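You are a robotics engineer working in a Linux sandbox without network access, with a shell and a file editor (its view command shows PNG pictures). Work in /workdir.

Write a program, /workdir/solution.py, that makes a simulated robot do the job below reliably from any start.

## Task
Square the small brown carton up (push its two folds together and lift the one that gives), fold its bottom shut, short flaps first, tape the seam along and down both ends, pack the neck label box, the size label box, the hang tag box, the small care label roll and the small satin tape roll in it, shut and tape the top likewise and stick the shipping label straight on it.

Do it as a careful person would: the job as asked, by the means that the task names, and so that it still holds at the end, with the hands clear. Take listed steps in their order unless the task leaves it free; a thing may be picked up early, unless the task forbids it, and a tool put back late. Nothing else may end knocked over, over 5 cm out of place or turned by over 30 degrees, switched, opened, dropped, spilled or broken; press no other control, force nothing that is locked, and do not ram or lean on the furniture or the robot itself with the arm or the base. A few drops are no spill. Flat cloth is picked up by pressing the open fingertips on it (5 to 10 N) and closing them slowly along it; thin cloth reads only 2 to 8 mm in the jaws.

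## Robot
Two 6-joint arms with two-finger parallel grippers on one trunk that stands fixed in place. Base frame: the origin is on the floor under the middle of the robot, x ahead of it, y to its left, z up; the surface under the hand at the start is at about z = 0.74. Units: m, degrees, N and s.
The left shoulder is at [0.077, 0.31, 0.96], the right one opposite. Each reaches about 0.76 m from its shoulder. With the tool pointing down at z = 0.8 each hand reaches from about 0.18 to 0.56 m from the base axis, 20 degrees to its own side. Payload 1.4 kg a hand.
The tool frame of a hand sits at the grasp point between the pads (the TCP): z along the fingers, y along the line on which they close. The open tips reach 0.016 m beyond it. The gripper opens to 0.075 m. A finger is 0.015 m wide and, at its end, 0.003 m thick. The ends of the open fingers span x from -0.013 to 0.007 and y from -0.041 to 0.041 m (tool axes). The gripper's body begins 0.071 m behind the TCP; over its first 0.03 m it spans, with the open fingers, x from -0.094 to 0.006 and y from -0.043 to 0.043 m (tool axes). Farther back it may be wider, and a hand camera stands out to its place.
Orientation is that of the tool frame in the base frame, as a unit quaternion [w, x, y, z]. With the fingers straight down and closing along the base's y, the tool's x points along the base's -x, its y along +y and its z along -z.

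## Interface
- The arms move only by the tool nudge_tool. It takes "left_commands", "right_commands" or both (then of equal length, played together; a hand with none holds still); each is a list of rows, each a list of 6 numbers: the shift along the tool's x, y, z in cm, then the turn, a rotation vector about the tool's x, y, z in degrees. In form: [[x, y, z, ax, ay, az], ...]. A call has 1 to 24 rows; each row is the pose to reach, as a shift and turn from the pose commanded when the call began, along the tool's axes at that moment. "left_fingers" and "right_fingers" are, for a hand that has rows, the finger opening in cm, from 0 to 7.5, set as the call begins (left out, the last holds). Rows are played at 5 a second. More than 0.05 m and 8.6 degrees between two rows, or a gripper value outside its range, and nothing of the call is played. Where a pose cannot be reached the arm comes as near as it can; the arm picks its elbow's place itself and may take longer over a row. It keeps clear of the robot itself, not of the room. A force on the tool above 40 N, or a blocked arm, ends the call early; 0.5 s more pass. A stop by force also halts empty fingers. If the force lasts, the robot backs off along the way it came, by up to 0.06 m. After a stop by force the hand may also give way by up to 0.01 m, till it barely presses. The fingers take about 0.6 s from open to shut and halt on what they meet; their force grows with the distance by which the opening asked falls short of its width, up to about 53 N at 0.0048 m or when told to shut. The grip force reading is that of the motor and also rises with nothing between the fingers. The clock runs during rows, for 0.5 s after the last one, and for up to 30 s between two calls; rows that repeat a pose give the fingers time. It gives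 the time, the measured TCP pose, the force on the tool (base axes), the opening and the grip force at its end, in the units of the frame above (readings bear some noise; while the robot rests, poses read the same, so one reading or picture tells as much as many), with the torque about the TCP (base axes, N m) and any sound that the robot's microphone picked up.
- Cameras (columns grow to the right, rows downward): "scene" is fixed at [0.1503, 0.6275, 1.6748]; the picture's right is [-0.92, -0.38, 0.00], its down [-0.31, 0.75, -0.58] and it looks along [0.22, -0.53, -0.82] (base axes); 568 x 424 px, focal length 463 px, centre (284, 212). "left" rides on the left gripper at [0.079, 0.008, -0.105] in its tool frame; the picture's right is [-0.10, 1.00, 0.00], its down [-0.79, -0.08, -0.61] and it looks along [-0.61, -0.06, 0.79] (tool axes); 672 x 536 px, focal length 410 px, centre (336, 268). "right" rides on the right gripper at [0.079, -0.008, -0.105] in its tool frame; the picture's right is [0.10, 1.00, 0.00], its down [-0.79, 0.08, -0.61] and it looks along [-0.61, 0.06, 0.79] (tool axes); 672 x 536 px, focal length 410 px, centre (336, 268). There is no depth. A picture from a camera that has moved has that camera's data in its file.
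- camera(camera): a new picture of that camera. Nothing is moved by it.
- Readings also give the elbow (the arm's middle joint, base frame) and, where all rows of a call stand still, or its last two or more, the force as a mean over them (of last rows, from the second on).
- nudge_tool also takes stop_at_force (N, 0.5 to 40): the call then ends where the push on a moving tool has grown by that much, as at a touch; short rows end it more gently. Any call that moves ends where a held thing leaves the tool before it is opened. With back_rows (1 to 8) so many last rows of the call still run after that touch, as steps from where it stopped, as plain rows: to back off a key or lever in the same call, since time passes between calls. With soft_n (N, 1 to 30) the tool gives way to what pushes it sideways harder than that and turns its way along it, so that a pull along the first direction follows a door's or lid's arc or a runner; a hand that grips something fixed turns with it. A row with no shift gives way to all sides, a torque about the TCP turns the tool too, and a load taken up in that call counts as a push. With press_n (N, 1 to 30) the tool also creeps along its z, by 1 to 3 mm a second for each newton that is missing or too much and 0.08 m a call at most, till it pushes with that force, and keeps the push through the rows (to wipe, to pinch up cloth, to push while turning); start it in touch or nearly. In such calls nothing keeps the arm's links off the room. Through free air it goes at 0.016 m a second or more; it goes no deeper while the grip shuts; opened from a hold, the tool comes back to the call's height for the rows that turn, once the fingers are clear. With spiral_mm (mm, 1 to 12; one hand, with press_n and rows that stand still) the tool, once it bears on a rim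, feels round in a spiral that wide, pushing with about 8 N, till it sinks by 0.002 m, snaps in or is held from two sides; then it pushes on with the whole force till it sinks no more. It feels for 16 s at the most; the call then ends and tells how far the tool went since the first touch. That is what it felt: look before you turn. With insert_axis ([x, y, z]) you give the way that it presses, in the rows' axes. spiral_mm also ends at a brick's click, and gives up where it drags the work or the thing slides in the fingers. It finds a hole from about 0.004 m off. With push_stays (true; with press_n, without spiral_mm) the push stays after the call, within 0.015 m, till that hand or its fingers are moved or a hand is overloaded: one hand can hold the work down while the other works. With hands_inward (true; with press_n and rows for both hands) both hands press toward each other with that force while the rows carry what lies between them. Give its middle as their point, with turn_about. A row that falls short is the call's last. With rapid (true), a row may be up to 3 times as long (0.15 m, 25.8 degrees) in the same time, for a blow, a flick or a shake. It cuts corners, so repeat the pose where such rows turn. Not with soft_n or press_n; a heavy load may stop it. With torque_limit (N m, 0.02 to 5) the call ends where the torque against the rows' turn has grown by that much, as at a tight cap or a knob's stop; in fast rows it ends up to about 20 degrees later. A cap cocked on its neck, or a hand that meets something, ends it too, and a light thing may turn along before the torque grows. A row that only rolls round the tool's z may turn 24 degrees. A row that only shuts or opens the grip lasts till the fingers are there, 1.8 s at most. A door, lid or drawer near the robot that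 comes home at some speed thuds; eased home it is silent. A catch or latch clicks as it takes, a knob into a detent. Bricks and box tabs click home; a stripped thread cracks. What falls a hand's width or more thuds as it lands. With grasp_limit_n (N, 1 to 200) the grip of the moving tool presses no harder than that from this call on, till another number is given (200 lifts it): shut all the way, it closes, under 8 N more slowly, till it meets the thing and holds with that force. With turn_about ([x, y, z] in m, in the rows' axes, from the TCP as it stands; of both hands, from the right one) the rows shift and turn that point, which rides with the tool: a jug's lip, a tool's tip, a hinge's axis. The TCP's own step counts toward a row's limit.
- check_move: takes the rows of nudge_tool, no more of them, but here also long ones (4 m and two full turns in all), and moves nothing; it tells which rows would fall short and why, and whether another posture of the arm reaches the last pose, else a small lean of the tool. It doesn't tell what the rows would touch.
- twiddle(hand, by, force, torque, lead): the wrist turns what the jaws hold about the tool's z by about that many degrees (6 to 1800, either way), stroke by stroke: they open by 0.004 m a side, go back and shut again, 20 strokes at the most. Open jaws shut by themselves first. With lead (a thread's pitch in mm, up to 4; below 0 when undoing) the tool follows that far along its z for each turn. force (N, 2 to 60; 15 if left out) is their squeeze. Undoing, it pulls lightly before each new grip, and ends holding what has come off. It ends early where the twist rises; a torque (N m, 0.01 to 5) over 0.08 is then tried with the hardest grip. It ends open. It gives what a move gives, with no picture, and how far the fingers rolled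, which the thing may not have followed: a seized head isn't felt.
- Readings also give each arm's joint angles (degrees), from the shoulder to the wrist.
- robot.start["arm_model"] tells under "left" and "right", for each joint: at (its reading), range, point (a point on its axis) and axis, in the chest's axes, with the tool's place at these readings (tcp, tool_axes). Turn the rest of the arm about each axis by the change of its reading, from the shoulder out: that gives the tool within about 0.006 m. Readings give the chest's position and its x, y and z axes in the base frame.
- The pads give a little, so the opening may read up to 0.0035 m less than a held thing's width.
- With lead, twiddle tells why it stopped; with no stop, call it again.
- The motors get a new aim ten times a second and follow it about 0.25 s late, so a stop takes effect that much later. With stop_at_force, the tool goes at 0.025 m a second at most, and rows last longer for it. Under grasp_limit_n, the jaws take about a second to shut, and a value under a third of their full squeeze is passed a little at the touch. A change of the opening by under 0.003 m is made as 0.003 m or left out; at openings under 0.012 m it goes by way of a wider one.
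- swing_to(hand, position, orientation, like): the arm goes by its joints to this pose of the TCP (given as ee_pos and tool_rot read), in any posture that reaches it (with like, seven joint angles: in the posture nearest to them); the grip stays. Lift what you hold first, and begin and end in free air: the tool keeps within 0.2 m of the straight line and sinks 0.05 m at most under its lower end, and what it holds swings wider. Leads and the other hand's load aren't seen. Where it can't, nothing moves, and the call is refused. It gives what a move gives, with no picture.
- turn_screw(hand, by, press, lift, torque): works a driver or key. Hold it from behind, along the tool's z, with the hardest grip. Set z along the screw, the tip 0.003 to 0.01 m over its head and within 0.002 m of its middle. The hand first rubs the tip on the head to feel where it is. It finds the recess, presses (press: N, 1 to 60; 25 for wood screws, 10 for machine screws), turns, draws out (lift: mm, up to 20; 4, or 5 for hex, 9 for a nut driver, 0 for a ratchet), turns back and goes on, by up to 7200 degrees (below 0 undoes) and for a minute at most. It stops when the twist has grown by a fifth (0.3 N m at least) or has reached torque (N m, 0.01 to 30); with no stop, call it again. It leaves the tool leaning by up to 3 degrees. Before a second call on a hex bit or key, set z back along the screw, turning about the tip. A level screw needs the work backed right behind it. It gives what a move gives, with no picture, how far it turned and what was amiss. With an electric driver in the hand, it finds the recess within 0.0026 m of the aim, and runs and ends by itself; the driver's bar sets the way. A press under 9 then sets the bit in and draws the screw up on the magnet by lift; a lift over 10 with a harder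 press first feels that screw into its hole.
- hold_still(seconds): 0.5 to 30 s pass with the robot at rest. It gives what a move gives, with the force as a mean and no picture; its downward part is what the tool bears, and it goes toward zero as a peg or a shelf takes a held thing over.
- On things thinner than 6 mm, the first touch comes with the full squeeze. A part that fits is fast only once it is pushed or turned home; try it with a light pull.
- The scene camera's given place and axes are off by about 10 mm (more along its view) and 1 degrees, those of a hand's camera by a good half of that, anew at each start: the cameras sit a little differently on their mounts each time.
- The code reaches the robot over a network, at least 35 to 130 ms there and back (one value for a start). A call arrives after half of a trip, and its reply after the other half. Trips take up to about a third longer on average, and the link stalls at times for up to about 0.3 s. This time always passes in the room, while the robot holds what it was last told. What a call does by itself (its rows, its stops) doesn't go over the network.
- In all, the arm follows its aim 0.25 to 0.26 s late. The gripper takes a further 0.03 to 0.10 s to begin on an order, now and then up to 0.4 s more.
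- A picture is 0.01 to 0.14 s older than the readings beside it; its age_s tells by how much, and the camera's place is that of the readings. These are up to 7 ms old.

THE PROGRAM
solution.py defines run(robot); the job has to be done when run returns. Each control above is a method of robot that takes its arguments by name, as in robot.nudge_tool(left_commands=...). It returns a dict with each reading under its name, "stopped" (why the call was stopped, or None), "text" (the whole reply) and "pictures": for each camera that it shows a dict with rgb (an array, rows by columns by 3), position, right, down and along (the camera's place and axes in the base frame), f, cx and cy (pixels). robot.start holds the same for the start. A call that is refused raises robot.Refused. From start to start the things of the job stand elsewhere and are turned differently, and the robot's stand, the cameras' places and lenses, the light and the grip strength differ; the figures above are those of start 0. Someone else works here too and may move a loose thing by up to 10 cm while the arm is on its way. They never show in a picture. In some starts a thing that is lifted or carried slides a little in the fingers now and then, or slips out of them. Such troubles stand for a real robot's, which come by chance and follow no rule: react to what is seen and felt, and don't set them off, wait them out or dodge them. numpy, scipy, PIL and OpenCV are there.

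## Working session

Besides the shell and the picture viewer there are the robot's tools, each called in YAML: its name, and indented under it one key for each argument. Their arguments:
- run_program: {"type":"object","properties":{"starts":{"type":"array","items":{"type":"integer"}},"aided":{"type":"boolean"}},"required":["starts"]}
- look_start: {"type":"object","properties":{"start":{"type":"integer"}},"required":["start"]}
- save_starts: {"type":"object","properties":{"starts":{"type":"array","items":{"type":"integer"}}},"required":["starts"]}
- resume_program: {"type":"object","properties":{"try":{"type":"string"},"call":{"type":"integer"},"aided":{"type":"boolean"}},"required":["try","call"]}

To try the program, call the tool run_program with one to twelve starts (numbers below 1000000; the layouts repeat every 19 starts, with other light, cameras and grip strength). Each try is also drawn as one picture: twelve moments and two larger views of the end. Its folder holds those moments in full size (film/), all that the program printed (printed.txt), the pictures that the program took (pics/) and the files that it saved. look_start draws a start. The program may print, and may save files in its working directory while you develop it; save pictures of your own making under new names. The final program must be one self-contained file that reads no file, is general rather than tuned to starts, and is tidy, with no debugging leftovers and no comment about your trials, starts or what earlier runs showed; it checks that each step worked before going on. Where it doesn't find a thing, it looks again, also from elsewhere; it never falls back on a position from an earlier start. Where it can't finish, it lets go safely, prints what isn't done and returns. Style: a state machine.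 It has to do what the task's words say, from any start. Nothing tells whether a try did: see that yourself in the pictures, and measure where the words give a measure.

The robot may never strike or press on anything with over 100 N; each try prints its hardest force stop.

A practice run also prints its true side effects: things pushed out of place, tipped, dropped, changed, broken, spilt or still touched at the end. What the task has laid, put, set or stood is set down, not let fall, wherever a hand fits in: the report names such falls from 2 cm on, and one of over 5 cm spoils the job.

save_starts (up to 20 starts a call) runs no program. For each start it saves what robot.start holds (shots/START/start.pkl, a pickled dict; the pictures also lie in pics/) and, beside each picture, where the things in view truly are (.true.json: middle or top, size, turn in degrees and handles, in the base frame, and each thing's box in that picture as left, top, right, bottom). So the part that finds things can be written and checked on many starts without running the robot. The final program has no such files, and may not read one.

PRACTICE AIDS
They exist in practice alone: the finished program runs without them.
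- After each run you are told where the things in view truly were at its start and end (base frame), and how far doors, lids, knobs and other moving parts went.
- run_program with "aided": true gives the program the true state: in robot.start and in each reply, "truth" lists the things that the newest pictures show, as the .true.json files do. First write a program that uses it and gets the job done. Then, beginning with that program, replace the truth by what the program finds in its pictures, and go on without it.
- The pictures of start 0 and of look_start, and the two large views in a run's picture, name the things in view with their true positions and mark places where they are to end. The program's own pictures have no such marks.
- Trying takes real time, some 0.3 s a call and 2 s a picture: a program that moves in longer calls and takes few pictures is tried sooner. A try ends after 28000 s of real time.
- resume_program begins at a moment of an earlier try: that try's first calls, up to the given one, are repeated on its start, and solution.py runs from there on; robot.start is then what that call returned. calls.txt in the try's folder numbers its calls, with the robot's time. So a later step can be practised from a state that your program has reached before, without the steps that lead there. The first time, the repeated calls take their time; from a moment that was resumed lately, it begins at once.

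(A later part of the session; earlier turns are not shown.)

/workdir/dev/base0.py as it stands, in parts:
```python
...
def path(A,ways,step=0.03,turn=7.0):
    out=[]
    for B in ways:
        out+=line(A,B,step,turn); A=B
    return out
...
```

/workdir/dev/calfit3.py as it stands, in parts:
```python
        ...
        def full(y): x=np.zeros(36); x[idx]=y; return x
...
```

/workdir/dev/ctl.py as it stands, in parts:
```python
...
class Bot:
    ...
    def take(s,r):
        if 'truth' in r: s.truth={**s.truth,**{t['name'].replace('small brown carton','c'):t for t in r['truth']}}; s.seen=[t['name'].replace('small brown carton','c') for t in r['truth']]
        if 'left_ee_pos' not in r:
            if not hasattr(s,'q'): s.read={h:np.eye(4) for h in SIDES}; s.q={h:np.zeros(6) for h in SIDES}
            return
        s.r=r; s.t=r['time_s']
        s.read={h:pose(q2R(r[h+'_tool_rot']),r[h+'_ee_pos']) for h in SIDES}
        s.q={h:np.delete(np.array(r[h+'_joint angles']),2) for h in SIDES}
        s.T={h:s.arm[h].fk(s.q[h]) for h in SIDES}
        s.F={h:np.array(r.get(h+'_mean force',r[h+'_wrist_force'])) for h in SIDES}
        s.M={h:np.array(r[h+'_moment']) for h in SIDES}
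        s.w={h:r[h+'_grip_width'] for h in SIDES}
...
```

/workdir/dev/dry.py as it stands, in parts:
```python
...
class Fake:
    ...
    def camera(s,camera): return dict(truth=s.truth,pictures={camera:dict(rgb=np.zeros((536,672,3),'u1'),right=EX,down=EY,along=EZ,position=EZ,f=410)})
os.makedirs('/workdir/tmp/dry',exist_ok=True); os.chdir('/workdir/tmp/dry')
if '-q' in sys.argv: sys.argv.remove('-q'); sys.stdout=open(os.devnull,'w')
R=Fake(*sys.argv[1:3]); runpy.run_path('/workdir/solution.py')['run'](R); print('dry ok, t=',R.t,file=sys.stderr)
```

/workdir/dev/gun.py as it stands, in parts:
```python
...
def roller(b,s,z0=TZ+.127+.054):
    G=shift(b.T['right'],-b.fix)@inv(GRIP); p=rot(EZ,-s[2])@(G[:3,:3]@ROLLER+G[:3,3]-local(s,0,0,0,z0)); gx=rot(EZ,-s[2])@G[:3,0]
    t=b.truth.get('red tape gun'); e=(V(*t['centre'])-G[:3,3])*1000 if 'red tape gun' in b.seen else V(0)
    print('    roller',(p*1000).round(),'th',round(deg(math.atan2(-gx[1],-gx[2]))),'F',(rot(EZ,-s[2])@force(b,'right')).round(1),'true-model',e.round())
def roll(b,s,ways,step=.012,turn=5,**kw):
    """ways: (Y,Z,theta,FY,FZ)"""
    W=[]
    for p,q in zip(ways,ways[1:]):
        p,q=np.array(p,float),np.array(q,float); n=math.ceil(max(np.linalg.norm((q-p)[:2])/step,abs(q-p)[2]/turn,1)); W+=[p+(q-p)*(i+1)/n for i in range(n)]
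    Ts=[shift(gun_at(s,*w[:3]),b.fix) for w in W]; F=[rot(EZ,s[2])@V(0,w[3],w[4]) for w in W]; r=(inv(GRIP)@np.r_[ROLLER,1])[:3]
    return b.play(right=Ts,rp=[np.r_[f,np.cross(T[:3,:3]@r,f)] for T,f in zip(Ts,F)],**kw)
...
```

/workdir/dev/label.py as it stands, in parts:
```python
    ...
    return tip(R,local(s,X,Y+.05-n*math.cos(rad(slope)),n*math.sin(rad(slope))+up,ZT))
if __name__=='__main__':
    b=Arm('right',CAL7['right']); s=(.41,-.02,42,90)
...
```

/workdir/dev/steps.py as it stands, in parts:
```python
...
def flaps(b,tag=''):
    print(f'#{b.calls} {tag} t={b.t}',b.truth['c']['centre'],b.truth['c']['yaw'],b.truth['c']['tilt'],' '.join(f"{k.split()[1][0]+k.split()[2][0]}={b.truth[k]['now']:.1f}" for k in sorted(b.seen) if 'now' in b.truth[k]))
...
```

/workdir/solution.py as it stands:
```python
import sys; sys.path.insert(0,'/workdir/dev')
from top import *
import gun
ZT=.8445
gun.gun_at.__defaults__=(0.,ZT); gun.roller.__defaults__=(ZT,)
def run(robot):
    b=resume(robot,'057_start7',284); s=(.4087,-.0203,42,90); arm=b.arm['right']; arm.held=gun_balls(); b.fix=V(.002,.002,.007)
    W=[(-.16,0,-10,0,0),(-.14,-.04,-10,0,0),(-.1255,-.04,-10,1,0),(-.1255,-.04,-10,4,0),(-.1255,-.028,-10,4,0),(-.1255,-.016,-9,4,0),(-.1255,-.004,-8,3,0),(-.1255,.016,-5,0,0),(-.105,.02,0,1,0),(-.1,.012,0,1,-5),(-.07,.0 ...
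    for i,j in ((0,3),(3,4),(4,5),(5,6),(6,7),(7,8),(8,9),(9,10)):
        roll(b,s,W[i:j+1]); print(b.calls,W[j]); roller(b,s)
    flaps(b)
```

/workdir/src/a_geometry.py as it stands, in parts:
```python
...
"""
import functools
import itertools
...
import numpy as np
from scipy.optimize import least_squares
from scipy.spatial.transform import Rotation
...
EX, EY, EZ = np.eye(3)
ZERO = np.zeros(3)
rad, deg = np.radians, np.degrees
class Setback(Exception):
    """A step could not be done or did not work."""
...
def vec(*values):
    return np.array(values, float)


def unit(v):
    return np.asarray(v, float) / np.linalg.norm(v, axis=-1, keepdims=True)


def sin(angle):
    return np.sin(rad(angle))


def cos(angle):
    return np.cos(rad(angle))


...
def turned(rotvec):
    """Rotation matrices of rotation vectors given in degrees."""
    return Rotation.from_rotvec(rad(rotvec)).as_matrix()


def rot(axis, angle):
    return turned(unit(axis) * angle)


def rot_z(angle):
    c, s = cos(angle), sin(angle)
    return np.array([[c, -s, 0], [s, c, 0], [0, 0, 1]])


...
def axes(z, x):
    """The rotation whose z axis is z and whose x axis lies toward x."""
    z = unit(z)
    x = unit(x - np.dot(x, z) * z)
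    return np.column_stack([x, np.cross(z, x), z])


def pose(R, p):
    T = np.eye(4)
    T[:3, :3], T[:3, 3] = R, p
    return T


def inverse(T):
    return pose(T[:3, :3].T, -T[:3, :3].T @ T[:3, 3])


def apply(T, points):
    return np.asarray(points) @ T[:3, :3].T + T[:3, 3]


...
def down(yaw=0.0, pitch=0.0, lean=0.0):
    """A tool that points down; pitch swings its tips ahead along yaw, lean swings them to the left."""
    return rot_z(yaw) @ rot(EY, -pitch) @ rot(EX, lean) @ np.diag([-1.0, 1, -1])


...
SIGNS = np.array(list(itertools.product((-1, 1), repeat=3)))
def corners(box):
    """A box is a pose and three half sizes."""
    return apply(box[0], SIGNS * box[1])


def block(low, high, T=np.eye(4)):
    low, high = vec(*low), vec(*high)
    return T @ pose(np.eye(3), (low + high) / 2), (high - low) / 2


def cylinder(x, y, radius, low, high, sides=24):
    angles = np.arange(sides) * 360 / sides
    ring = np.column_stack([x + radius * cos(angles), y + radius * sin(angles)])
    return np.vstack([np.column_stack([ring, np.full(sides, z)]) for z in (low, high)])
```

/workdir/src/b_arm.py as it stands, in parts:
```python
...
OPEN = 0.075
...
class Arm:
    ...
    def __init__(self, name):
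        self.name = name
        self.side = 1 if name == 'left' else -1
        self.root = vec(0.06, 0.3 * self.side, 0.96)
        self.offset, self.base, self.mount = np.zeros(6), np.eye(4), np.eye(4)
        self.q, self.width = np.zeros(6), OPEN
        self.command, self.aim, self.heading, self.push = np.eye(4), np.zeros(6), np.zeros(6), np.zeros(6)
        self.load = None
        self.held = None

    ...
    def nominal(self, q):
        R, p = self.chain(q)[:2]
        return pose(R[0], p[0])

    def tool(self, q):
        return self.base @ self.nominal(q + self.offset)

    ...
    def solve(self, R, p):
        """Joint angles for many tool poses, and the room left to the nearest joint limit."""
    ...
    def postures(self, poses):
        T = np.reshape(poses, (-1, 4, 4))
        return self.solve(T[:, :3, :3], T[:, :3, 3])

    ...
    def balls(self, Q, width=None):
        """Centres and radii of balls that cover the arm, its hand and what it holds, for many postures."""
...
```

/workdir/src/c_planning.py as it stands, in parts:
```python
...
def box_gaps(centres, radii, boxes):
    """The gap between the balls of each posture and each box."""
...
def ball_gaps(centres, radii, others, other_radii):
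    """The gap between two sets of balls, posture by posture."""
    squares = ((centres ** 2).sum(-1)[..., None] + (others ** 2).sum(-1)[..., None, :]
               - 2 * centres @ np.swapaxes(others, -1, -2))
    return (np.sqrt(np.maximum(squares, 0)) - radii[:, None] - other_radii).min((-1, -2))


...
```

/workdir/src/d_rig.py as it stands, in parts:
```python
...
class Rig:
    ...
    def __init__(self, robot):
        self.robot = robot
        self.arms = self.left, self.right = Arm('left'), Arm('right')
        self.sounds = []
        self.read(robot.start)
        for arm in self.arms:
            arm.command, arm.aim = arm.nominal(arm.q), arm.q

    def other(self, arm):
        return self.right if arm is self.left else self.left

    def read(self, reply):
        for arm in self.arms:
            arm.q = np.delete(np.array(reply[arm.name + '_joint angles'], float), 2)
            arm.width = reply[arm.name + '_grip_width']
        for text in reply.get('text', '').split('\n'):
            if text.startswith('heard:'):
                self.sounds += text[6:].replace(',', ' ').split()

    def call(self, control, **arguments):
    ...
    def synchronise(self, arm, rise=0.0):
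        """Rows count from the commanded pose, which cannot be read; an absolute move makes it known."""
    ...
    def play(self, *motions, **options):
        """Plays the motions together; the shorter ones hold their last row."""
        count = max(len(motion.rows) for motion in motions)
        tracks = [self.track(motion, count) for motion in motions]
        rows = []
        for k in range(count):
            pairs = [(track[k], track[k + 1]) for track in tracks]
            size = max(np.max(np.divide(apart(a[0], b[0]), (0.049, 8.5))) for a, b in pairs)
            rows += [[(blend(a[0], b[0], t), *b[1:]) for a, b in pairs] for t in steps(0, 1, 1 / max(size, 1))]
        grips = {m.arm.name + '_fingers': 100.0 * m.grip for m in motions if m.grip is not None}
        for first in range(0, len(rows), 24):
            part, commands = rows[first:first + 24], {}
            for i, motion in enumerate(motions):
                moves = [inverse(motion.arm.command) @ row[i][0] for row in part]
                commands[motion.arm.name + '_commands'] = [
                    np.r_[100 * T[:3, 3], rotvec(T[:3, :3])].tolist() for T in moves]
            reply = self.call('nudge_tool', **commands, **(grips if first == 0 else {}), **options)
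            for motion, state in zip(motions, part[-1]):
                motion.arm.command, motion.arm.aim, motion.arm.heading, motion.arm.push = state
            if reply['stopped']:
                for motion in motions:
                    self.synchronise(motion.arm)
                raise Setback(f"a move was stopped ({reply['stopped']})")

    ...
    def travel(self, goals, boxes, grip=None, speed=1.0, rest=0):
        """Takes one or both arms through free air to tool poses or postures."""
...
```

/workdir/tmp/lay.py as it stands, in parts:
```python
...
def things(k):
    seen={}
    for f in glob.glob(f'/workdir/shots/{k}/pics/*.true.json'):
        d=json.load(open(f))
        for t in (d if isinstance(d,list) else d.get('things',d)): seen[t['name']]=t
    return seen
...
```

View /workdir/tmp/m.png

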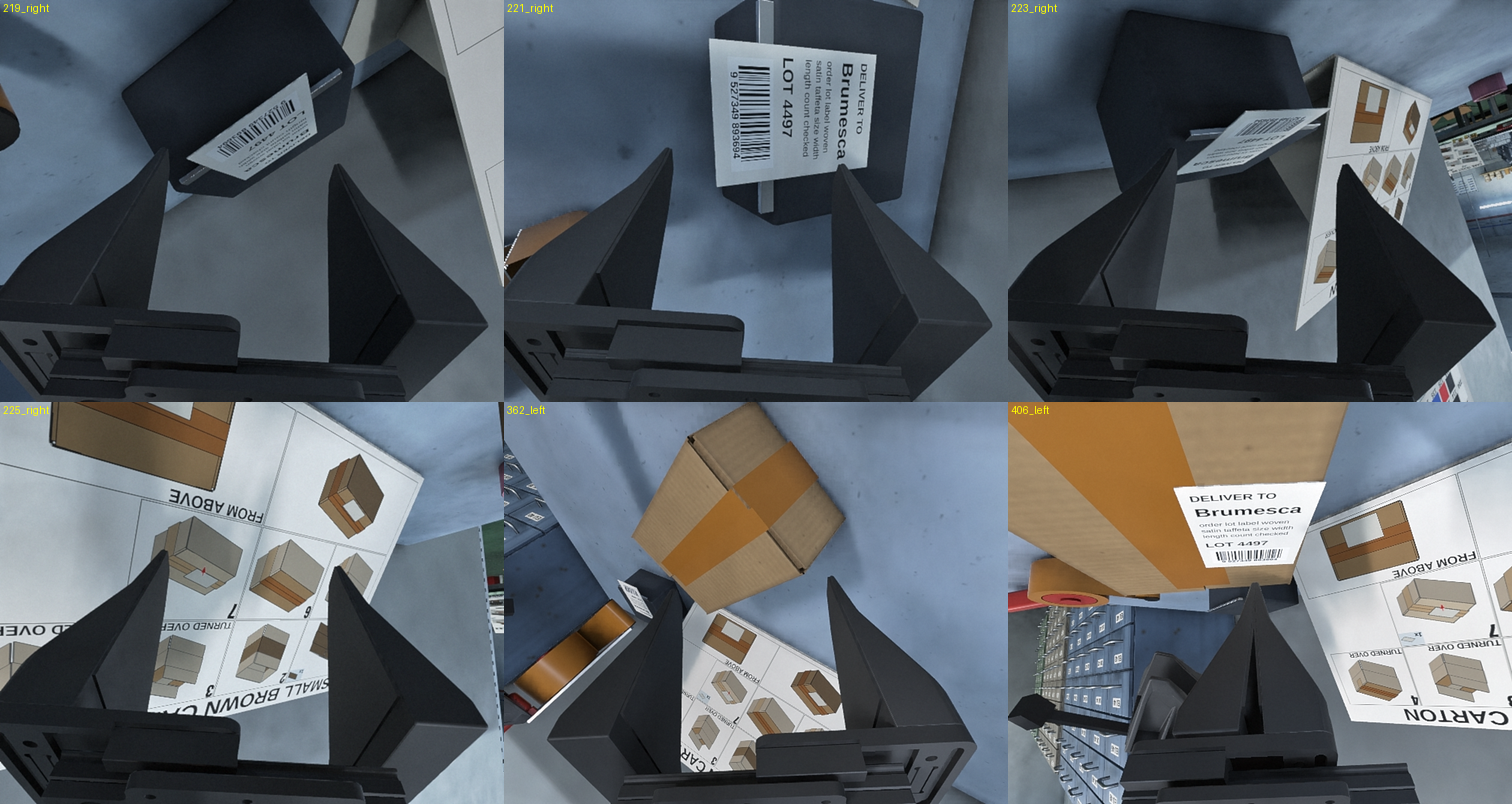

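```bash
cd /workdir
cat > src/e_models.py <<'E'


# ------------------------------------------------------------------------------------ the things of the job

class Colour(enum.IntFlag):
    TABLE, CARD, TAPE, RED, PINK, GREEN, YELLOW, BLUE, WHITE, DARK = (1 << k for k in range(10))


@dataclass(frozen=True)
class Thing:
    """Something on the table. Its solids are what a camera sees in its colour, its boxes what an arm avoids."""
    x: float
    y: float
    yaw: float

    @property
    def frame(self):
        return pose(rot_z(self.yaw), (self.x, self.y, TABLE))

    @property
    def place(self):
        return vec(self.x, self.y, self.yaw)

    def placed(self, place):
        return replace(self, x=float(place[0]), y=float(place[1]), yaw=float(place[2]))

    def at(self, *point):
        return apply(self.frame, vec(*point))

    def toward(self, direction):
        return self.frame[:3, :3] @ direction

    def solids(self):
        return [corners(box) for box in self.boxes()]

    def points(self):
        return np.vstack(self.solids())


LENGTH, WIDTH, CARD, FLAP = 0.22, 0.15, 0.0035, 0.0765
LONG_HINGE, SHORT_HINGE, LID = 0.0505, 0.0465, 0.054
FLAPS = {'near': -EX, 'right': -EY, 'far': EX, 'left': EY}


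@dataclass(frozen=True)
class Carton(Thing):
    """A tube of four walls with a flap at either end of each.

    Its frame sits in the middle of the tube: y along the seam to the left, z toward the end that is being
    worked on. The stance is 'lying' (on a long wall, whose middle is x and y), 'inverted' (on its open top
    flaps) or 'upright'. wall is the angle at the corners of the tube; a flap is at 90 when it is shut.
    """
    stance: str = 'lying'
    wall: float = 2.0
    near: float = 0.0
    right: float = 0.0
    far: float = 0.0
    left: float = 0.0
    name, colour = 'carton', Colour.CARD | Colour.TAPE

    @property
    def across(self):
        return vec(sin(self.wall), -cos(self.wall), 0) * WIDTH

    @functools.cached_property
    def frame(self):
        if self.stance == 'lying':
            R = rot_z(self.yaw) @ np.column_stack([EZ, EY, -EX])
            return pose(R, vec(self.x, self.y, TABLE + CARD) + R @ self.across / 2)
        height = LID if self.stance == 'upright' else LONG_HINGE + FLAP
        return pose(rot_z(self.yaw), (self.x, self.y, TABLE + height))

    def shut(self):
        return replace(self, **dict.fromkeys(FLAPS, 90.0))

    def panels(self):
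        """Middles, axes and half sizes of the four walls, the four upper and the four lower flaps."""
        along = np.array([-EY, unit(self.across), EY, -unit(self.across)])
        out = np.cross(along, EZ)
        middle = np.array([-self.across, -EY * LENGTH, self.across, EY * LENGTH]) / 2
        half, hinge = vec(LENGTH, WIDTH, LENGTH, WIDTH) / 2, vec(LONG_HINGE, SHORT_HINGE, LONG_HINGE, SHORT_HINGE)
        ones = np.ones(4)
        parts = [(middle + out * CARD / 2, np.tile(EZ, (4, 1)), out, half, hinge)]
        lower = 90.0 * ones if self.stance == 'upright' else 0 * ones
        for up, angles in ((EZ, vec(self.near, self.right, self.far, self.left)), (-EZ, lower)):
            c, s = cos(angles)[:, None], sin(angles)[:, None]
            way, face = up * c - out * s, out * c + up * s
            parts.append((middle + np.outer(hinge, up) + way * FLAP / 2 + face * CARD / 2, way, face,
                          half - 0.00275, ones * FLAP / 2))
        centres, ways, faces, lengths, heights = (np.concatenate(column) for column in zip(*parts))
        R = self.frame[:3, :3] @ np.stack([np.cross(ways, faces), ways, faces], 2)
        return apply(self.frame, centres), R, np.column_stack([lengths, heights, np.full(12, CARD / 2)])

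    def solids(self):
        centres, R, halves = self.panels()
        return list(centres[:, None] + (SIGNS * halves[:, None]) @ R.transpose(0, 2, 1))

    def boxes(self):
        return [(pose(R, centre), half) for centre, R, half in zip(*self.panels())]


@dataclass(frozen=True)
class Good(Thing):
    """A box or a roll to be packed; base is the height of its underside."""
    name: str = ''
    size: tuple = ()
    colour: Colour = Colour.WHITE
    round: bool = False
    base: float = TABLE

    @property
    def frame(self):
        return pose(rot_z(self.yaw), (self.x, self.y, self.base))

    def boxes(self):
        length, width, height = self.size
        return [block((-length / 2, -width / 2, 0), (length / 2, width / 2, height), self.frame)]

    def solids(self):
        if self.round:
            return [apply(self.frame, cylinder(0, 0, self.size[0] / 2, 0, self.size[2]))]
        return super().solids()


GOODS = (Good(0, 0, 0, 'neck label box', (0.09, 0.05, 0.034), Colour.GREEN),
         Good(0, 0, 0, 'size label box', (0.075, 0.045, 0.03), Colour.YELLOW),
         Good(0, 0, 0, 'hang tag box', (0.095, 0.052, 0.036), Colour.BLUE),
         Good(0, 0, 0, 'care label roll', (0.055, 0.055, 0.032), Colour.WHITE, True),
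         Good(0, 0, 0, 'satin tape roll', (0.055, 0.055, 0.032), Colour.PINK, True))


@dataclass(frozen=True)
class Gun(Thing):
    """The tape gun, lying on its side; its frame is in its middle, with x from the handle to the roller."""
    name, colour = 'tape gun', Colour.RED | Colour.TAPE

    @property
    def frame(self):
        return pose(rot_z(self.yaw), (self.x, self.y, TABLE + 0.029))

    def solids(self):
        return [corners(block((-0.1535, -0.0295, -0.018), (-0.023, -0.0085, 0.018), self.frame)),
                apply(self.frame, cylinder(0.038, 0.008, 0.0545, -0.024, 0.024))]

    def boxes(self):
        return [block(low, high, self.frame) for low, high in (
            ((-0.154, -0.03, -0.029), (-0.01, -0.008, 0.018)), ((-0.017, -0.047, -0.029), (0.093, 0.063, 0.029)),
            ((0.06, -0.063, -0.029), (0.154, 0.0, 0.027)))]


@dataclass(frozen=True)
class Label(Thing):
    """The shipping label; x runs from the end that overhangs the feeder to the end that lies on it."""
    z: float = TABLE + 0.075
    name, colour = 'shipping label', Colour.WHITE

    @property
    def frame(self):
        return pose(rot_z(self.yaw), (self.x, self.y, self.z))

    def solids(self):
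        return [corners(block((-0.05, -0.032, 0), (0.05, 0.032, 0), self.frame))]

    def feeder(self):
        return block((-0.027, -0.06, -0.075), (0.093, 0.06, 0), self.frame)

    def boxes(self):
        return [self.feeder(), block((-0.05, -0.032, -0.001), (0.05, 0.032, 0), self.frame)]


@dataclass(frozen=True)
class Board(Thing):
    """The instruction board, which leans back along x from the middle of its foot."""
    width: float = 0.4
    height: float = 0.34
    lean: float = 22.0
    name, colour = 'board', Colour.WHITE

    def solids(self):
        face = self.frame @ pose(rot(EY, self.lean), ZERO)
        return [corners(block((0, -self.width / 2, 0), (0.003, self.width / 2, self.height), face))]

    def boxes(self):
        face = self.frame @ pose(rot(EY, self.lean), ZERO)
        return [block((0, -self.width / 2, 0), (0.15, self.width / 2, self.height), face)]
E
cat > src/f_vision.py <<'E'


# ------------------------------------------------------------------------------------------------ pictures

COLUMNS, ROWS, BODY_ROW = 672, 536, 390
FINGER = np.array([(x, y, z) for z, back, thick in ((17, -3, 3), (-20, -37, 12), (-50, -90, 28), (-66, -96, 28))
                   for x in (back, 6) for y in (0, thick)]) / 1000


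def classify(rgb):
    """Colour flags for each pixel, from its tint and brightness against those of the blue table."""
    red, green, blue = np.log(cv2.GaussianBlur(rgb, (0, 0), 1.0).astype(np.float32) + 8).transpose(2, 0, 1)
    warm, leafy, light = red - blue + 0.3, green - (red + blue) / 2, (red + green + blue) / 3 - 4.9
    table = (np.abs(warm + 0.09) < 0.21) & (np.abs(leafy) < 0.1) & (light > -0.5)
    if table.mean() > 0.04:
        warm, leafy, light = (a - np.clip(np.median(a[table]), -most, most)
                              for a, most in ((warm, 0.05), (leafy, 0.03), (light, 0.3)))
    grey, yellow = np.abs(leafy) < 0.08, (warm > 0.7) & (leafy > 0.3 * warm - 0.13)
    masks = {Colour.TABLE: grey & (warm > -0.28) & (warm < 0.19) & (light > -0.62),
             Colour.CARD: (warm > 0.44) & (warm < 0.92) & (leafy > -0.08) & (leafy < 0.16),
             Colour.TAPE: (warm >= 0.92) & (leafy > -0.2) & ~yellow,
             Colour.RED: (warm > 0.8) & (leafy <= -0.2),
             Colour.PINK: (warm > 0.15) & (warm <= 0.8) & (leafy < -0.14),
             Colour.GREEN: (leafy > 0.3) & (warm < leafy - 0.3),
             Colour.YELLOW: yellow & (leafy > 0.16),
             Colour.BLUE: (warm < -0.36) & (leafy < -0.04),
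             Colour.WHITE: grey & (warm >= 0.19) & (warm <= 0.44) & (light > -0.2),
             Colour.DARK: grey & (warm > -0.2) & (warm <= 0.44) & (light <= -0.62)}
    return sum(mask * np.uint16(colour) for colour, mask in masks.items())


def disc(radius):
    return cv2.getStructuringElement(cv2.MORPH_ELLIPSE, (2 * radius + 1,) * 2)


def project(camera, focal, points):
    """Pixels of points; the camera may be a stack of poses."""
    local = (points - camera[..., None, :3, 3]) @ camera[..., :3, :3]
    return local[..., :2] / np.maximum(local[..., 2:], 0.02) * focal + (COLUMNS / 2, ROWS / 2)


def silhouette(outlines, scale=1.0):
    """The mask that the hulls of some sets of pixels cover."""
    mask = np.zeros((round(ROWS * scale), round(COLUMNS * scale)), np.uint8)
    for pixels in outlines:
        points = np.clip((pixels + 0.5) * scale - 0.5, -4000, 4000) * 16
        cv2.fillConvexPoly(mask, cv2.convexHull(points.astype(np.int32)), 1, shift=4)
    return mask


def lookup(image, pixels):
    """The image at the given pixels, and zero outside it."""
    columns, rows = np.rint(pixels[..., 0]).astype(int), np.rint(pixels[..., 1]).astype(int)
    inside = (columns >= 0) & (columns < COLUMNS) & (rows >= 0) & (rows < ROWS)
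    return image[rows * inside, columns * inside] * inside


def hand_mask(arm, width):
    """The pixels that the hand's own fingers and body may cover."""
    fingers = [project(arm.lens @ arm.mount, arm.focal, (FINGER + EY * width / 2) * (1, side, 1)) for side in (1, -1)]
    mask = cv2.dilate(silhouette(fingers), disc(10 if arm.calibrated else 22))
    mask[BODY_ROW:] = 1
    return mask


class View:
    """A picture from a hand camera, with the postures of both arms when it was taken."""

    def __init__(self, picture, arm, other):
        self.arm, self.q, self.width = arm, arm.q, arm.width
        self.other = other.balls(other.q)
        self.rgb, self.focal = np.ascontiguousarray(picture['rgb']), picture['f']
        given = pose(np.column_stack([picture[key] for key in ('right', 'down', 'along')]), picture['position'])
        self.lens = inverse(arm.nominal(arm.q)) @ given
        self.flags = classify(self.rgb)
        self.place()

    def place(self):
        """Sets the camera's pose by the arm's calibration, and which pixels are clear of both arms."""
        self.camera = self.arm.tool(self.q) @ self.lens @ self.arm.mount
        hidden = hand_mask(self.arm, self.width)
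        centres, radii = self.other[0][0], self.other[1]
        depths = (centres - self.camera[:3, 3]) @ self.camera[:3, 2]
        for pixel, radius, depth in zip(self.pixels(centres), radii, depths):
            if depth > 0.03 and np.abs(pixel).max() < 2000:
                stretch = math.hypot(1, math.dist(pixel, (COLUMNS / 2, ROWS / 2)) / self.focal)
                size = (radius + 0.008) / depth * self.focal * stretch
                cv2.circle(hidden, (int(pixel[0]), int(pixel[1])), int(size), 1, -1)
        self.clear = hidden == 0

    def pixels(self, points):
        return project(self.camera, self.focal, points)

    def ground(self, pixels, height):
        """Where the rays through pixels meet a level plane."""
        pixels = np.asarray(pixels, float)
        rays = np.concatenate([(pixels - (COLUMNS / 2, ROWS / 2)) / self.focal, np.ones_like(pixels[..., :1])], -1)
        rays = rays @ self.camera[:3, :3].T
        return self.camera[:3, 3] + rays * (height - self.camera[2, 3]) / np.minimum(rays[..., 2:], -0.05)

    def has(self, colour):
        return ((self.flags & int(colour)) > 0) & self.clear

    def cover(self, solids, margin=0):
        mask = silhouette([self.pixels(solid) for solid in solids])
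        return (cv2.dilate(mask, disc(margin)) if margin else mask) > 0

    def shows(self, points):
        return lookup(self.clear, self.pixels(points)).mean()

    def blobs(self, mask, height):
        """The middle and the level area of each patch of a mask, as if it lay at that height."""
        mask = cv2.morphologyEx(mask.astype(np.uint8), cv2.MORPH_OPEN, disc(1))
        _, _, stats, middles = cv2.connectedComponentsWithStats(mask)
        for size, middle in zip(stats[1:, 4], middles[1:]):
            a, b, c = self.ground(middle + np.array([(0, 0), (1, 0), (0, 1)]), height)
            if size > 40 and 0.05 < a[0] < 1.0 and abs(a[1]) < 0.8:
                yield a, size * abs(np.cross(b - a, c - a)[2])


def viewpoints(arm, points, distances, elevations, boxes, other):
    """Many postures from which the arm's camera looks at the points, and the share of them that each shows."""
    random, count = np.random.default_rng(2), 6000
    target = (points.min(0) + points.max(0)) / 2
    bearing, elevation = random.uniform(0, 360, count), random.uniform(*elevations, count)
    sight = np.column_stack([cos(bearing) * cos(elevation), sin(bearing) * cos(elevation), -sin(elevation)])
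    side = unit(np.cross(sight, random.normal(size=(count, 3))))
    aimed = np.stack([side, np.cross(sight, side), sight], 2)
    cameras = np.tile(np.eye(4), (count, 1, 1))
    cameras[:, :3, :3] = aimed @ turned(np.outer(random.uniform(-23, -8, count), EX))
    cameras[:, :3, 3] = target - sight * random.uniform(*distances, count)[:, None]
    Q, room = arm.postures(cameras @ inverse(arm.lens @ arm.mount))
    Q, cameras = Q[room > 5][:500], cameras[room > 5][:500]
    if len(Q):
        centres, radii = arm.balls(Q, OPEN)
        others, other_radii = other.balls(other.aim)
        free = (box_gaps(centres, radii, FIXTURES + boxes).min(1) > 0.03) \
            & (ball_gaps(centres, radii, others, other_radii) > 0.04)
        Q, cameras = Q[free], cameras[free]
    shown = lookup(hand_mask(arm, OPEN) == 0, project(cameras, arm.focal, points))
    if len(Q):
        rays = points - cameras[:, None, :3, 3]
        for centre, radius in zip(others[0, ::3], other_radii[::3]):
            offsets = centre - cameras[:, None, :3, 3]
            t = np.clip((offsets * rays).sum(-1) / (rays ** 2).sum(-1), 0, 1)
            shown &= np.linalg.norm(offsets - t[..., None] * rays, axis=-1) > radius + 0.012
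    return Q, cameras, shown.mean(1)
E
sed -i 's/^import functools/import enum\nimport functools/' src/a_geometry.py
python - <<'E'
import re
p='/workdir/src/b_arm.py'; s=open(p).read()
s=s.replace("""        self.offset, self.base, self.mount = np.zeros(6), np.eye(4), np.eye(4)
""","""        self.offset, self.base, self.mount, self.calibrated = np.zeros(6), np.eye(4), np.eye(4), False
        self.lens, self.focal = np.eye(4), 1.0
""")
open(p,'w').write(s)
p='/workdir/src/d_rig.py'; s=open(p).read()
s=s.replace("""        for arm in self.arms:
            arm.command, arm.aim = arm.nominal(arm.q), arm.q

""","""        for arm in self.arms:
            picture = robot.start['pictures'][arm.name]
            arm.command, arm.aim = arm.nominal(arm.q), arm.q
            arm.lens, arm.focal = inverse(arm.command) @ camera_pose(picture), picture['f']

""")
open(p,'w').write(s)
p='/workdir/src/f_vision.py'; s=open(p).read()
s=s.replace("""        given = pose(np.column_stack([picture[key] for key in ('right', 'down', 'along')]), picture['position'])
        self.lens = inverse(arm.nominal(arm.q)) @ given
""","""        self.lens = inverse(arm.nominal(arm.q)) @ camera_pose(picture)
""").replace('''def project(camera''','''def camera_pose(picture):
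    return pose(axes(vec(*picture['along']), vec(*picture['right'])), picture['position'])


def project(camera''')
open(p,'w').write(s)
E
mkdir -p build; cat > dev/build.py <<'E'
"""python dev/build.py [final] : concatenates src/*.py to build/program.py (and to solution.py with 'final')."""
import glob,sys
text=''.join(open(f).read().rstrip('\n').lstrip('\n')+'\n\n\n' for f in sorted(glob.glob('/workdir/src/*.py'))).rstrip('\n')+'\n'
open('/workdir/build/program.py','w').write(text)
if 'final' in sys.argv: open('/workdir/solution.py','w').write(text)
compile(text,'program.py','exec'); print(text.count('\n'),'lines; longest',max(map(len,text.split('\n'))))
E
python dev/build.py; python - <<'E'
import pickle,numpy as np
for k in (0,3,7,12):
    st=pickle.load(open(f'/workdir/shots/{k}/start.pkl','rb'))
    for h in ('left','right'): p=st['pictures'][h]; print(k,p['f'],p['cx'],p['cy'],p['rgb'].shape,p['rgb'].dtype)
E
grep -h "rides on" runs/00[25]_start9/*.txt | head -2 | cut -c1-300; ls runs/005_start9
```

```text
908 lines; longest 118
0 410.2 336.0 268.0 (536, 672, 3) uint8
0 410.2 336.0 268.0 (536, 672, 3) uint8
3 410.2 336.0 268.0 (536, 672, 3) uint8
3 410.2 336.0 268.0 (536, 672, 3) uint8
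7 410.2 336.0 268.0 (536, 672, 3) uint8
7 410.2 336.0 268.0 (536, 672, 3) uint8
12 410.2 336.0 268.0 (536, 672, 3) uint8
12 410.2 336.0 268.0 (536, 672, 3) uint8
cal.pkl
calls.txt
film
film.png
pics
printed.txt
solution.py
```

```bash
cd /workdir; cat > src/g_fitting.py <<'E'


# -------------------------------------------------------------------------------- fitting models to pictures

def filled(mask):
    """Each patch of a mask grown to its hull, so that print and labels on a thing count as part of it."""
    mask = cv2.morphologyEx(mask.astype(np.uint8), cv2.MORPH_OPEN, disc(1))
    for contour in cv2.findContours(cv2.dilate(mask, disc(2)), cv2.RETR_EXTERNAL, cv2.CHAIN_APPROX_SIMPLE)[0]:
        patch = cv2.drawContours(np.zeros_like(mask), [contour], 0, 1, -1) & mask
        cv2.fillConvexPoly(mask, cv2.convexHull(cv2.findNonZero(patch)), 1)
    return mask > 0


class Evidence:
    """What one picture says about a thing: 1 where it shows it, -1 where it does not, 0 where it cannot tell."""

    def __init__(self, view, thing, others=()):
        self.view = view
        unknown = ~view.clear | view.cover([solid for other in others for solid in other.solids()], 3)
        wanted = view.has(thing.colour) & ~unknown
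        if not isinstance(thing, Label):
            unknown |= view.has(Colour.DARK)
        if not isinstance(thing, (Carton, Gun)):
            wanted = filled(wanted)
        self.score = np.where(wanted, 1, np.where(unknown, 0, -1)).astype(np.int8)
        self.coarse = cv2.resize(self.score.astype(np.float32), None, fx=0.5, fy=0.5, interpolation=cv2.INTER_AREA)

    def overlap(self, solids):
        mask = silhouette([self.view.pixels(solid) for solid in solids], 0.5)
        return cv2.mean(self.coarse, mask)[0] * cv2.countNonZero(mask)

    def edges(self, solids, camera, reach):
        """Samples of the model's outline that the picture could show, and the nearest edge to each."""
        pixels = [project(camera, self.view.focal, solid) for solid in solids]
        flat, samples, first = np.vstack(pixels), [], 0
        for own in pixels:
            hull = cv2.convexHull(own.astype(np.float32), returnPoints=False).ravel() + first
            for i, j in zip(hull, np.roll(hull, -1)):
                count = int(min(math.dist(flat[i], flat[j]), 900) / 6 + 0.7)
                samples += [(i, j, (k + 0.5) / count) for k in range(count)]
            first += len(own)
        i, j, t = np.reshape(samples, (-1, 3)).T
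        i, j, t = i.astype(int), j.astype(int), t[:, None]
        way = flat[j] - flat[i]
        at, normal = flat[i] + way * t, unit(way[:, ::-1] * (1, -1))
        outer = lookup(silhouette(pixels), at[:, None] + normal[:, None] * vec(2, 4)[:, None]).max(1) == 0
        offsets = np.arange(-reach - 4, reach + 5)
        profile = lookup(self.score, at[:, None] + normal[:, None] * offsets[:, None]).astype(int)
        windows = np.lib.stride_tricks.sliding_window_view(profile, 9, axis=1)
        step = windows @ (0, 1, 1, 1, 0, -1, -1, -1, -1)
        best = np.argmax(np.where(step >= 5, step - 0.2 * np.abs(offsets[4:-4]), -99), axis=1)
        found = outer & (step.max(1) >= 5)
        testable = outer & (found | np.all(profile[:, reach:reach + 9:4] != 0, axis=1))
        near = at[found] + normal[found] * offsets[4:-4][best[found], None]
        return Edges(i[found], j[found], t[found], normal[found], self.sharpened(near, normal[found]), testable.sum())

    def sharpened(self, pixels, normals):
        """Moves each point along its normal to where the colour is halfway between inside and outside."""
        if not len(pixels):
            return pixels
        places = (pixels[:, None] + normals[:, None] * np.linspace(-3.5, 3.5, 15)[:, None]).astype(np.float32)
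        colours = cv2.remap(self.view.rgb, places[..., 0], places[..., 1], cv2.INTER_LINEAR).astype(float)
        colours -= 0.8 * colours.mean(2, keepdims=True)
        inside, outside = colours[:, :3].mean(1, keepdims=True), colours[:, -3:].mean(1, keepdims=True)
        share = ((colours - outside) * (inside - outside)).sum(2) / (((inside - outside) ** 2).sum(2) + 1)
        return pixels + normals * (np.clip(share, 0, 1).sum(1, keepdims=True) / 2 - 3.75)


@dataclass
class Edges:
    """Edge points of a picture, each tied to a place between two corners of the model."""
    first: np.ndarray
    second: np.ndarray
    share: np.ndarray
    normals: np.ndarray
    pixels: np.ndarray
    testable: int

    def misses(self, corner_pixels):
        a, b = corner_pixels[self.first], corner_pixels[self.second]
        return ((a + (b - a) * self.share - self.pixels) * self.normals).sum(1)


STAGES = ((18, 7.0), (9, 3.5), (5, 2.0), (3, 1.2))


def adjust(misses, x, scale):
    """Robust least squares for unknowns whose prior is zero with unit spread; also what the data tell of them."""
    for _ in range(3):
        r = misses(x)
        J = np.column_stack([(misses(x + 1e-3 * e) - r) / 1e-3 for e in np.eye(len(x))])
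        weights = 1 / ((1 + (r / scale) ** 2) * scale) ** 2
        information = J.T @ (J * weights[:, None])
        x = x - np.linalg.solve(information + np.eye(len(x)), J.T @ (weights * r) + x)
    return x, information


def varied(thing, spreads, x):
    return replace(thing, **{key: getattr(thing, key) + spread * float(v)
                             for (key, spread), v in zip(spreads.items(), x)})


def search(thing, evidence, spreads):
    """The nearby state of a thing that covers most of its colour and least else, and that cover."""
    def cost(x):
        solids = varied(thing, spreads, x).solids()
        return -sum(item.overlap(solids) for item in evidence) / size + 0.01 * x @ x

    size = 1 + sum(item.view.cover(thing.solids()).sum() for item in evidence) / 4
    count = len(spreads)
    simplex = np.vstack([np.zeros(count), np.eye(count)]) - 0.3
    result = minimize(cost, simplex[0], method='Nelder-Mead',
                      options={'initial_simplex': simplex, 'xatol': 0.04, 'fatol': 0.004, 'maxfev': 50 * count})
    return varied(thing, spreads, result.x), -result.fun * size


def refine(thing, evidence, spreads, start=None):
    """Fits a thing's outline to the edges; also the share of the outline that then lies on an edge."""
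    def misses(x):
        points = varied(thing, spreads, x).points()
        slips = 1.5 * x[len(spreads):].reshape(-1, 2)
        return np.concatenate([found.misses(item.view.pixels(points) + slip)
                               for item, found, slip in zip(evidence, edges, slips)])

    x = np.r_[[(getattr(start or thing, key) - getattr(thing, key)) / spread for key, spread in spreads.items()],
              np.zeros(2 * len(evidence))]
    for reach, scale in STAGES:
        solids = varied(thing, spreads, x).solids()
        edges = [item.edges(solids, item.view.camera, reach + 2) for item in evidence]
        x = adjust(misses, x, scale)[0]
    return varied(thing, spreads, x), (np.abs(misses(x)) < 2).sum() / (8 + sum(found.testable for found in edges))


def fit(thing, views, spreads, others=()):
    """The state of a thing as the views show it, and how well it then matches them (0 to 1)."""
    evidence = [Evidence(view, thing, others) for view in views]
    return refine(thing, evidence, spreads, search(thing, evidence, spreads)[0])


# --------------------------------------------------------------------------------------------- calibration

ARM_SPREADS = np.r_[1, 1, 1.5, 3.5, 3.5, 3.5, [0.01] * 3, [0.6] * 3, [0.006] * 3, [0.7] * 3]
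SIGHTING_SPREADS = vec(0.03, 0.03, 0.03, 6, 6, 6)
SIGHTING_NOISE = vec(0.0006, 0.0006, 0.0006, 0.12, 0.12, 0.12)
TIP_CORNER = vec(0.005, 0.0015, 0.017)


def nudge(x):
    return pose(turned(x[3:6]), x[:3])


def sighting(view, carton, roughly):
    """The camera's pose in the frame of the flat carton, with the weights of its six errors, or None."""
    evidence = Evidence(view, carton)
    if roughly:
        carton = search(carton, [evidence], {'x': 0.04, 'y': 0.04, 'yaw': 6})[0]
    solids, points, x = carton.solids(), carton.points(), np.zeros(6)

    def misses(y):
        return edges.misses(project(view.camera @ nudge(y * SIGHTING_SPREADS), view.focal, points))

    for reach, scale in STAGES:
        edges = evidence.edges(solids, view.camera @ nudge(x * SIGHTING_SPREADS), reach)
        x, information = adjust(misses, x, scale)
    if (np.abs(misses(x)) < 1.5).sum() < max(50, 0.65 * edges.testable):
        return None
    spread = np.linalg.inv(information + 1e-3 * np.eye(6)) * np.outer(SIGHTING_SPREADS, SIGHTING_SPREADS)
    weights = np.linalg.cholesky(np.linalg.inv(spread + np.diag(SIGHTING_NOISE ** 2))).T
    return view, inverse(carton.frame) @ view.camera @ nudge(x * SIGHTING_SPREADS), weights


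def fingertip_pixels(arm, views):
    """Where the open fingertips are in the picture: they stay grey while table and carton pass behind."""
    tint = np.mean([np.abs(view.rgb[..., 0].astype(np.float32) - view.rgb[..., 2]) for view in views], 0)
    tint, found = cv2.GaussianBlur(tint, (0, 0), 1.0), []
    for side in (1, -1):
        corner = (TIP_CORNER + EY * views[0].width / 2) * (1, side, 1)
        column, row = project(arm.lens, arm.focal, corner[None])[0].astype(int)
        window = tint[row - 45:row + 70, column - 60:column + 60]
        grey = (window < (np.percentile(window, 3) + np.median(window)) / 2).astype(np.uint8)
        _, labels, stats, _ = cv2.connectedComponentsWithStats(cv2.morphologyEx(grey, cv2.MORPH_OPEN, disc(1)))
        if len(stats) > 1:
            rows, columns = np.nonzero(labels == 1 + np.argmax(stats[1:, 4]))
            if rows.min() > 3:
                found.append((corner, vec(column - 60 + columns[rows < rows.min() + 3].mean(),
                                          row - 45 + rows.min() - 0.5)))
    return found


def calibrate(arms, views, carton):
    """Finds the arms' joint offsets, bases and camera mounts from their views of the flat carton."""
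    spreads = {'x': 0.05, 'y': 0.05, 'yaw': 10}
    tips = {arm: fingertip_pixels(arm, [view for view in views if view.arm is arm]) for arm in arms}

    def adopt(x):
        for arm, values in zip(arms, x[3:].reshape(2, -1) * ARM_SPREADS):
            middle = pose(np.eye(3), (0.35, 0, 0.8))
            arm.offset, arm.mount = values[:6], nudge(values[12:])
            arm.base = middle @ nudge(values[6:12]) @ inverse(middle)
        return varied(carton, spreads, x)

    def errors(x):
        frame, out = adopt(x).frame, [x]
        for view, seen, weights in sightings:
            error = inverse(frame @ seen) @ view.arm.tool(view.q) @ view.lens @ view.arm.mount
            skew = deg(error[[2, 0, 1], [1, 2, 0]] - error[[1, 2, 0], [2, 0, 1]]) / 2
            out.append(weights @ np.r_[error[:3, 3], skew])
        for arm in arms:
            out += [(project(arm.lens @ arm.mount, arm.focal, corner[None])[0] - pixel) / 2
                    for corner, pixel in tips[arm]]
        return np.concatenate(out)

    x = np.zeros(3 + 2 * len(ARM_SPREADS))
    for roughly in (True, False):
        now = adopt(x)
        sightings = [found for view in views if (found := sighting(view, now, roughly))]
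        if min(sum(view.arm is arm for view, _, _ in sightings) for arm in arms) < 4:
            raise Setback('the flat carton was not seen well enough to calibrate the arms')
        x = least_squares(errors, x, loss='soft_l1', f_scale=3, max_nfev=12).x
        adopt(x)
        for view in views:
            view.arm.calibrated = True
            view.place()
    return adopt(x)
E
sed -i 's/^from scipy.optimize import least_squares/from scipy.optimize import least_squares, minimize/' src/a_geometry.py
python dev/build.py
cat > tmp/collect.py <<'E'
import sys,pickle,time; sys.path.insert(0,'/workdir/build')
from program import *
UNKNOWN=[block((0.17,-0.9,TABLE),(1.1,0.9,0.87)),block((0.62,-0.9,TABLE),(1.1,0.9,1.1))]
def patch(x,y,r=.15): return np.array([(x+a,y+b,TABLE) for a in np.linspace(-r,r,5) for b in np.linspace(-r,r,5)])
def best(rig,arm,points,dist,el,boxes):
    Q,cams,shown=viewpoints(arm,points,dist,el,boxes,rig.other(arm))
    i=np.argmax(3*shown-cams[:,2,2]-np.abs(Q-arm.aim).max(1)/200); return Q[i],shown[i]
def run(robot):
    rig=Rig(robot); data=[]; truth={}
    def shoot(arm):
        r=rig.call('camera',camera=arm.name); p=r['pictures'][arm.name]; truth.update({t['name']:t for t in r['truth']})
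        data.append((arm.name,p,rig.left.q,rig.right.q,arm.width)); return View(p,arm,rig.other(arm))
    for arm in rig.arms: rig.synchronise(arm,.005)
    views=[]
    for spots in (((.36,.36),(.36,-.47)),((.6,.32),(.62,-.36)),((.42,.1),(.62,-.08))):
        goals={}
        for arm,s in zip(rig.arms,spots):
            goals[arm],sh=best(rig,arm,patch(*s),(.42,.56),(50,88),UNKNOWN); print(arm.name,s,sh,goals[arm].round())
        try: rig.travel(goals,UNKNOWN,grip=OPEN,rest=1)
        except Setback as e: print(e); continue
        views+=[shoot(a) for a in rig.arms]
    p,area=max((b for v in views for b in v.blobs(v.has(Colour.CARD),TABLE)),key=lambda b:b[1]); print(p,area)
    ev=[Evidence(v,Carton(0,0,0)) for v in views]
    c=max((search(Carton(*(p+rot_z(y)@EY*.075)[:2],y),ev,dict(x=.04,y=.04,yaw=15)) for y in (-50,-25,0,25,50)),key=lambda r:r[1])[0]; print(c,truth['small brown carton'])
    pts=np.array([c.at(0,y,z) for y in np.linspace(-.185,.185,6) for z in (-.127,.127)])
    for arm in rig.arms:
        o=rig.other(arm); rig.travel({o:pose(down(0,20),(.3,.42*o.side,1.0))},UNKNOWN)
        Q,cams,shown=viewpoints(arm,pts,(.27,.48),(38,88),UNKNOWN,o); print(len(Q),(shown>.7).sum())
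        Q=Q[shown>=min(.7,np.percentile(shown,80))]; chosen=[v.q for v in views if v.arm is arm][-1:]; w=vec(1.5,1.5,1,1,1.5,.6)
        for _ in range(8): chosen.append(Q[np.argmax(np.linalg.norm((Q[:,None]-np.array(chosen))*w,axis=2).min(1))])
        chosen=chosen[1:]
        while chosen:
            q=chosen.pop(int(np.argmin([np.abs(q-arm.aim).max() for q in chosen]))); print(q.round())
            rig.travel({arm:q},UNKNOWN,rest=1); views.append(shoot(arm))
    pickle.dump((data,truth,{k:v for k,v in robot.start.items()}),open('views.pkl','wb')); print(time.process_time())
E
cat > dev/dry2.py <<'E'
"""python dev/dry2.py FILE K : runs FILE on an ideal fake robot with the layout of start K (blank pictures unless rendered)."""
import sys,os,runpy,pickle,glob,json; sys.path.insert(0,'/workdir/build')
from program import *
def things(k):
    seen={}
    for f in glob.glob(f'/workdir/shots/{k}/pics/*.true.json'):
        d=json.load(open(f))
        for t in (d if isinstance(d,list) else d.get('things',d)): seen[t['name']]=t
    return seen
class Fake:
    class Refused(Exception): pass
    def __init__(s,k):
        st=pickle.load(open(f'/workdir/shots/{k}/start.pkl','rb')); s.t=0; s.truth=things(k); s.rig=None; s.arm={h:Arm(h) for h in ('left','right')}; s.calls=0
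        s.T={h:a.nominal(np.delete(np.array(st[h+'_joint angles']),2)) for h,a in s.arm.items()}; s.w=dict(left=.075,right=.075)
        s.lens={h:inverse(s.T[h])@camera_pose(st['pictures'][h]) for h in s.T}; s.start={**s.reply(),'pictures':st['pictures']}
    def reply(s):
        r=dict(time_s=round(s.t,1),stopped=None,text='',truth=list(s.truth.values())); s.calls+=1
        for h,a in s.arm.items(): r.update({h+'_joint angles':np.insert(a.postures(s.T[h])[0][0],2,0),h+'_grip_width':s.w[h]})
        return r
    def nudge_tool(s,**k):
        for h in s.T:
            if h+'_commands' in k: x=k[h+'_commands'][-1]; s.T[h]=s.T[h]@pose(turned(x[3:]),np.array(x[:3])/100); n=len(k[h+'_commands'])
            if h+'_fingers' in k: s.w[h]=k[h+'_fingers']/100
        s.t+=n*.2+.6; return s.reply()
    def swing_to(s,hand,position,orientation): s.T[hand]=pose(Rotation.from_quat(np.roll(orientation,-1)).as_matrix(),position); s.t+=1; return s.reply()
    def hold_still(s,seconds): s.t+=seconds; return s.reply()
    def camera(s,camera):
        T=s.T[camera]@s.lens[camera]; im=np.full((536,672,3),(120,140,165),'u1'); c=s.truth['small brown carton']
        im[silhouette([project(T,410.2,x) for x in Carton(*c['centre'][:2],c['yaw']+90).solids()])>0]=(150,120,85)
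        return dict(truth=list(s.truth.values()),pictures={camera:dict(rgb=im,right=T[:3,0],down=T[:3,1],along=T[:3,2],position=T[:3,3],f=410.2)})
if __name__=='__main__':
    f=os.path.abspath(sys.argv[1]); os.makedirs('/workdir/tmp/dry',exist_ok=True); os.chdir('/workdir/tmp/dry')
    R=Fake(int(sys.argv[2])); runpy.run_path(f)['run'](R); print('dry ok, t=',R.t,R.calls)
E
time python dev/dry2.py tmp/collect.py 7
```

```text
1132 lines; longest 118
left (0.36, 0.36) 0.92 [ 84.   7. 137.  81. 135. -25.]
right (0.36, -0.47) 0.88 [ 38. -10. 131.  80. 135.   1.]
left (0.6, 0.32) 0.96 [ 50.  24.  85.  77. 143. -68.]
right (0.62, -0.36) 0.96 [ 49.  30.  79.  80. 145. -84.]
left (0.42, 0.1) 0.92 [ 63. -18. 112.  67. 127. -91.]
right (0.62, -0.08) 0.88 [ 25.   9.  77.  63. 103. -99.]
[0.33567117 0.00427262 0.74      ] 0.047697185234396686
Carton(x=np.float64(0.3349940585932211), y=np.float64(-0.002352772756182356), yaw=2.639664474626337, stance='lying', wall=2.0, near=0.0, right=0.0, far=0.0, left=0.0) {'name': 'small brown carton', 'centre': [0.335, -0.004, 0.742], 'size': [0.22, 0.101, 0.004], 'yaw': -87.0, 'tilt': 0, 'foot_top_z': [0.74, 0.743], 'box': [150, 47, 214, 185]}
248 65
[ 98. -30. 146.  39. 135. -51.]
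[ 73.  24.  82.  64. 121. -87.]
[ 34.  13.  96.  55.  73. -89.]
[ 0. 26. 93. 81. 41. 12.]
[ 55.  -6. 122.  42.  90.  24.]
[ 11. -16. 138.  37.  44.  84.]
[ 63.  27.  80.  64. 102. 112.]
[ 69. -48. 151.  34.  93.  96.]
255 63
[  8.  -5. 117.  63.  66. -25.]
[ -8. -46. 137.  67.  70. -88.]
[  63.  -19.  123.   57.  119. -102.]
[ 73.  25.  90.  79. 120.  29.]
[ 26.   2. 107.  61.  84.  78.]
[ 10. -42. 136.  65.  59.  68.]
[-44. -19. 150.  67.  37.  84.]
[ 72. -51. 130.  75. 112.  49.]
2.877563361
dry ok, t= 74.40000000000002 25
real	0m2.815s
user	0m2.732s
sys	0m0.200s
```

```bash
cd /workdir; python - <<'E'
p='/workdir/src/f_vision.py'; s=open(p).read()
s=s.replace("np.random.default_rng(2), 6000","np.random.default_rng(2), 15000")
s=s.replace("""    Q, cameras = Q[room > 5][:500], cameras[room > 5][:500]
""","""    usual = (room > 5) & (np.abs(Q[:, 0] - 15) < 60) & (Q[:, 1] > -30)
    Q, cameras = Q[usual][:500], cameras[usual][:500]
""")
open(p,'w').write(s)
E
python dev/build.py; python dev/dry2.py tmp/collect.py 6 | head -12; cp tmp/collect.py solution.py
```

```text
1133 lines; longest 118
left (0.36, 0.36) 0.88 [ 50. -28. 129.  81. 134. -69.]
right (0.36, -0.47) 0.88 [ 33.   5. 121.  80. 134.   6.]
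left (0.6, 0.32) 0.96 [  50.   -2.  117.   53.  144. -102.]
right (0.62, -0.36) 0.96 [ 48.  16. 102.  65. 150. -67.]
left (0.42, 0.1) 0.96 [ 45. -23.  97.  82. 110. -81.]
right (0.62, -0.08) 0.96 [  48.  -17.  120.   38.  123. -101.]
[ 0.31053633 -0.02835144  0.74      ] 0.08958460259902454
Carton(x=np.float64(0.33849113196849095), y=np.float64(0.008479378077643849), yaw=-32.54463081144738, stance='lying', wall=2.0, near=0.0, right=0.0, far=0.0, left=0.0) {'name': 'small brown carton', 'centre': [0.339, 0.008, 0.742], 'size': [0.22, 0.101, 0.004], 'yaw': -123.0, 'tilt': 0, 'foot_top_z': [0.74, 0.743], 'box': [0, 80, 189, 233]}
284 80
[  70.  -25.  132.   41.  108. -104.]
[  56.   38.   58.   83.   93. -106.]
[ 48.  12.  97.  61.  83. -27.]
```

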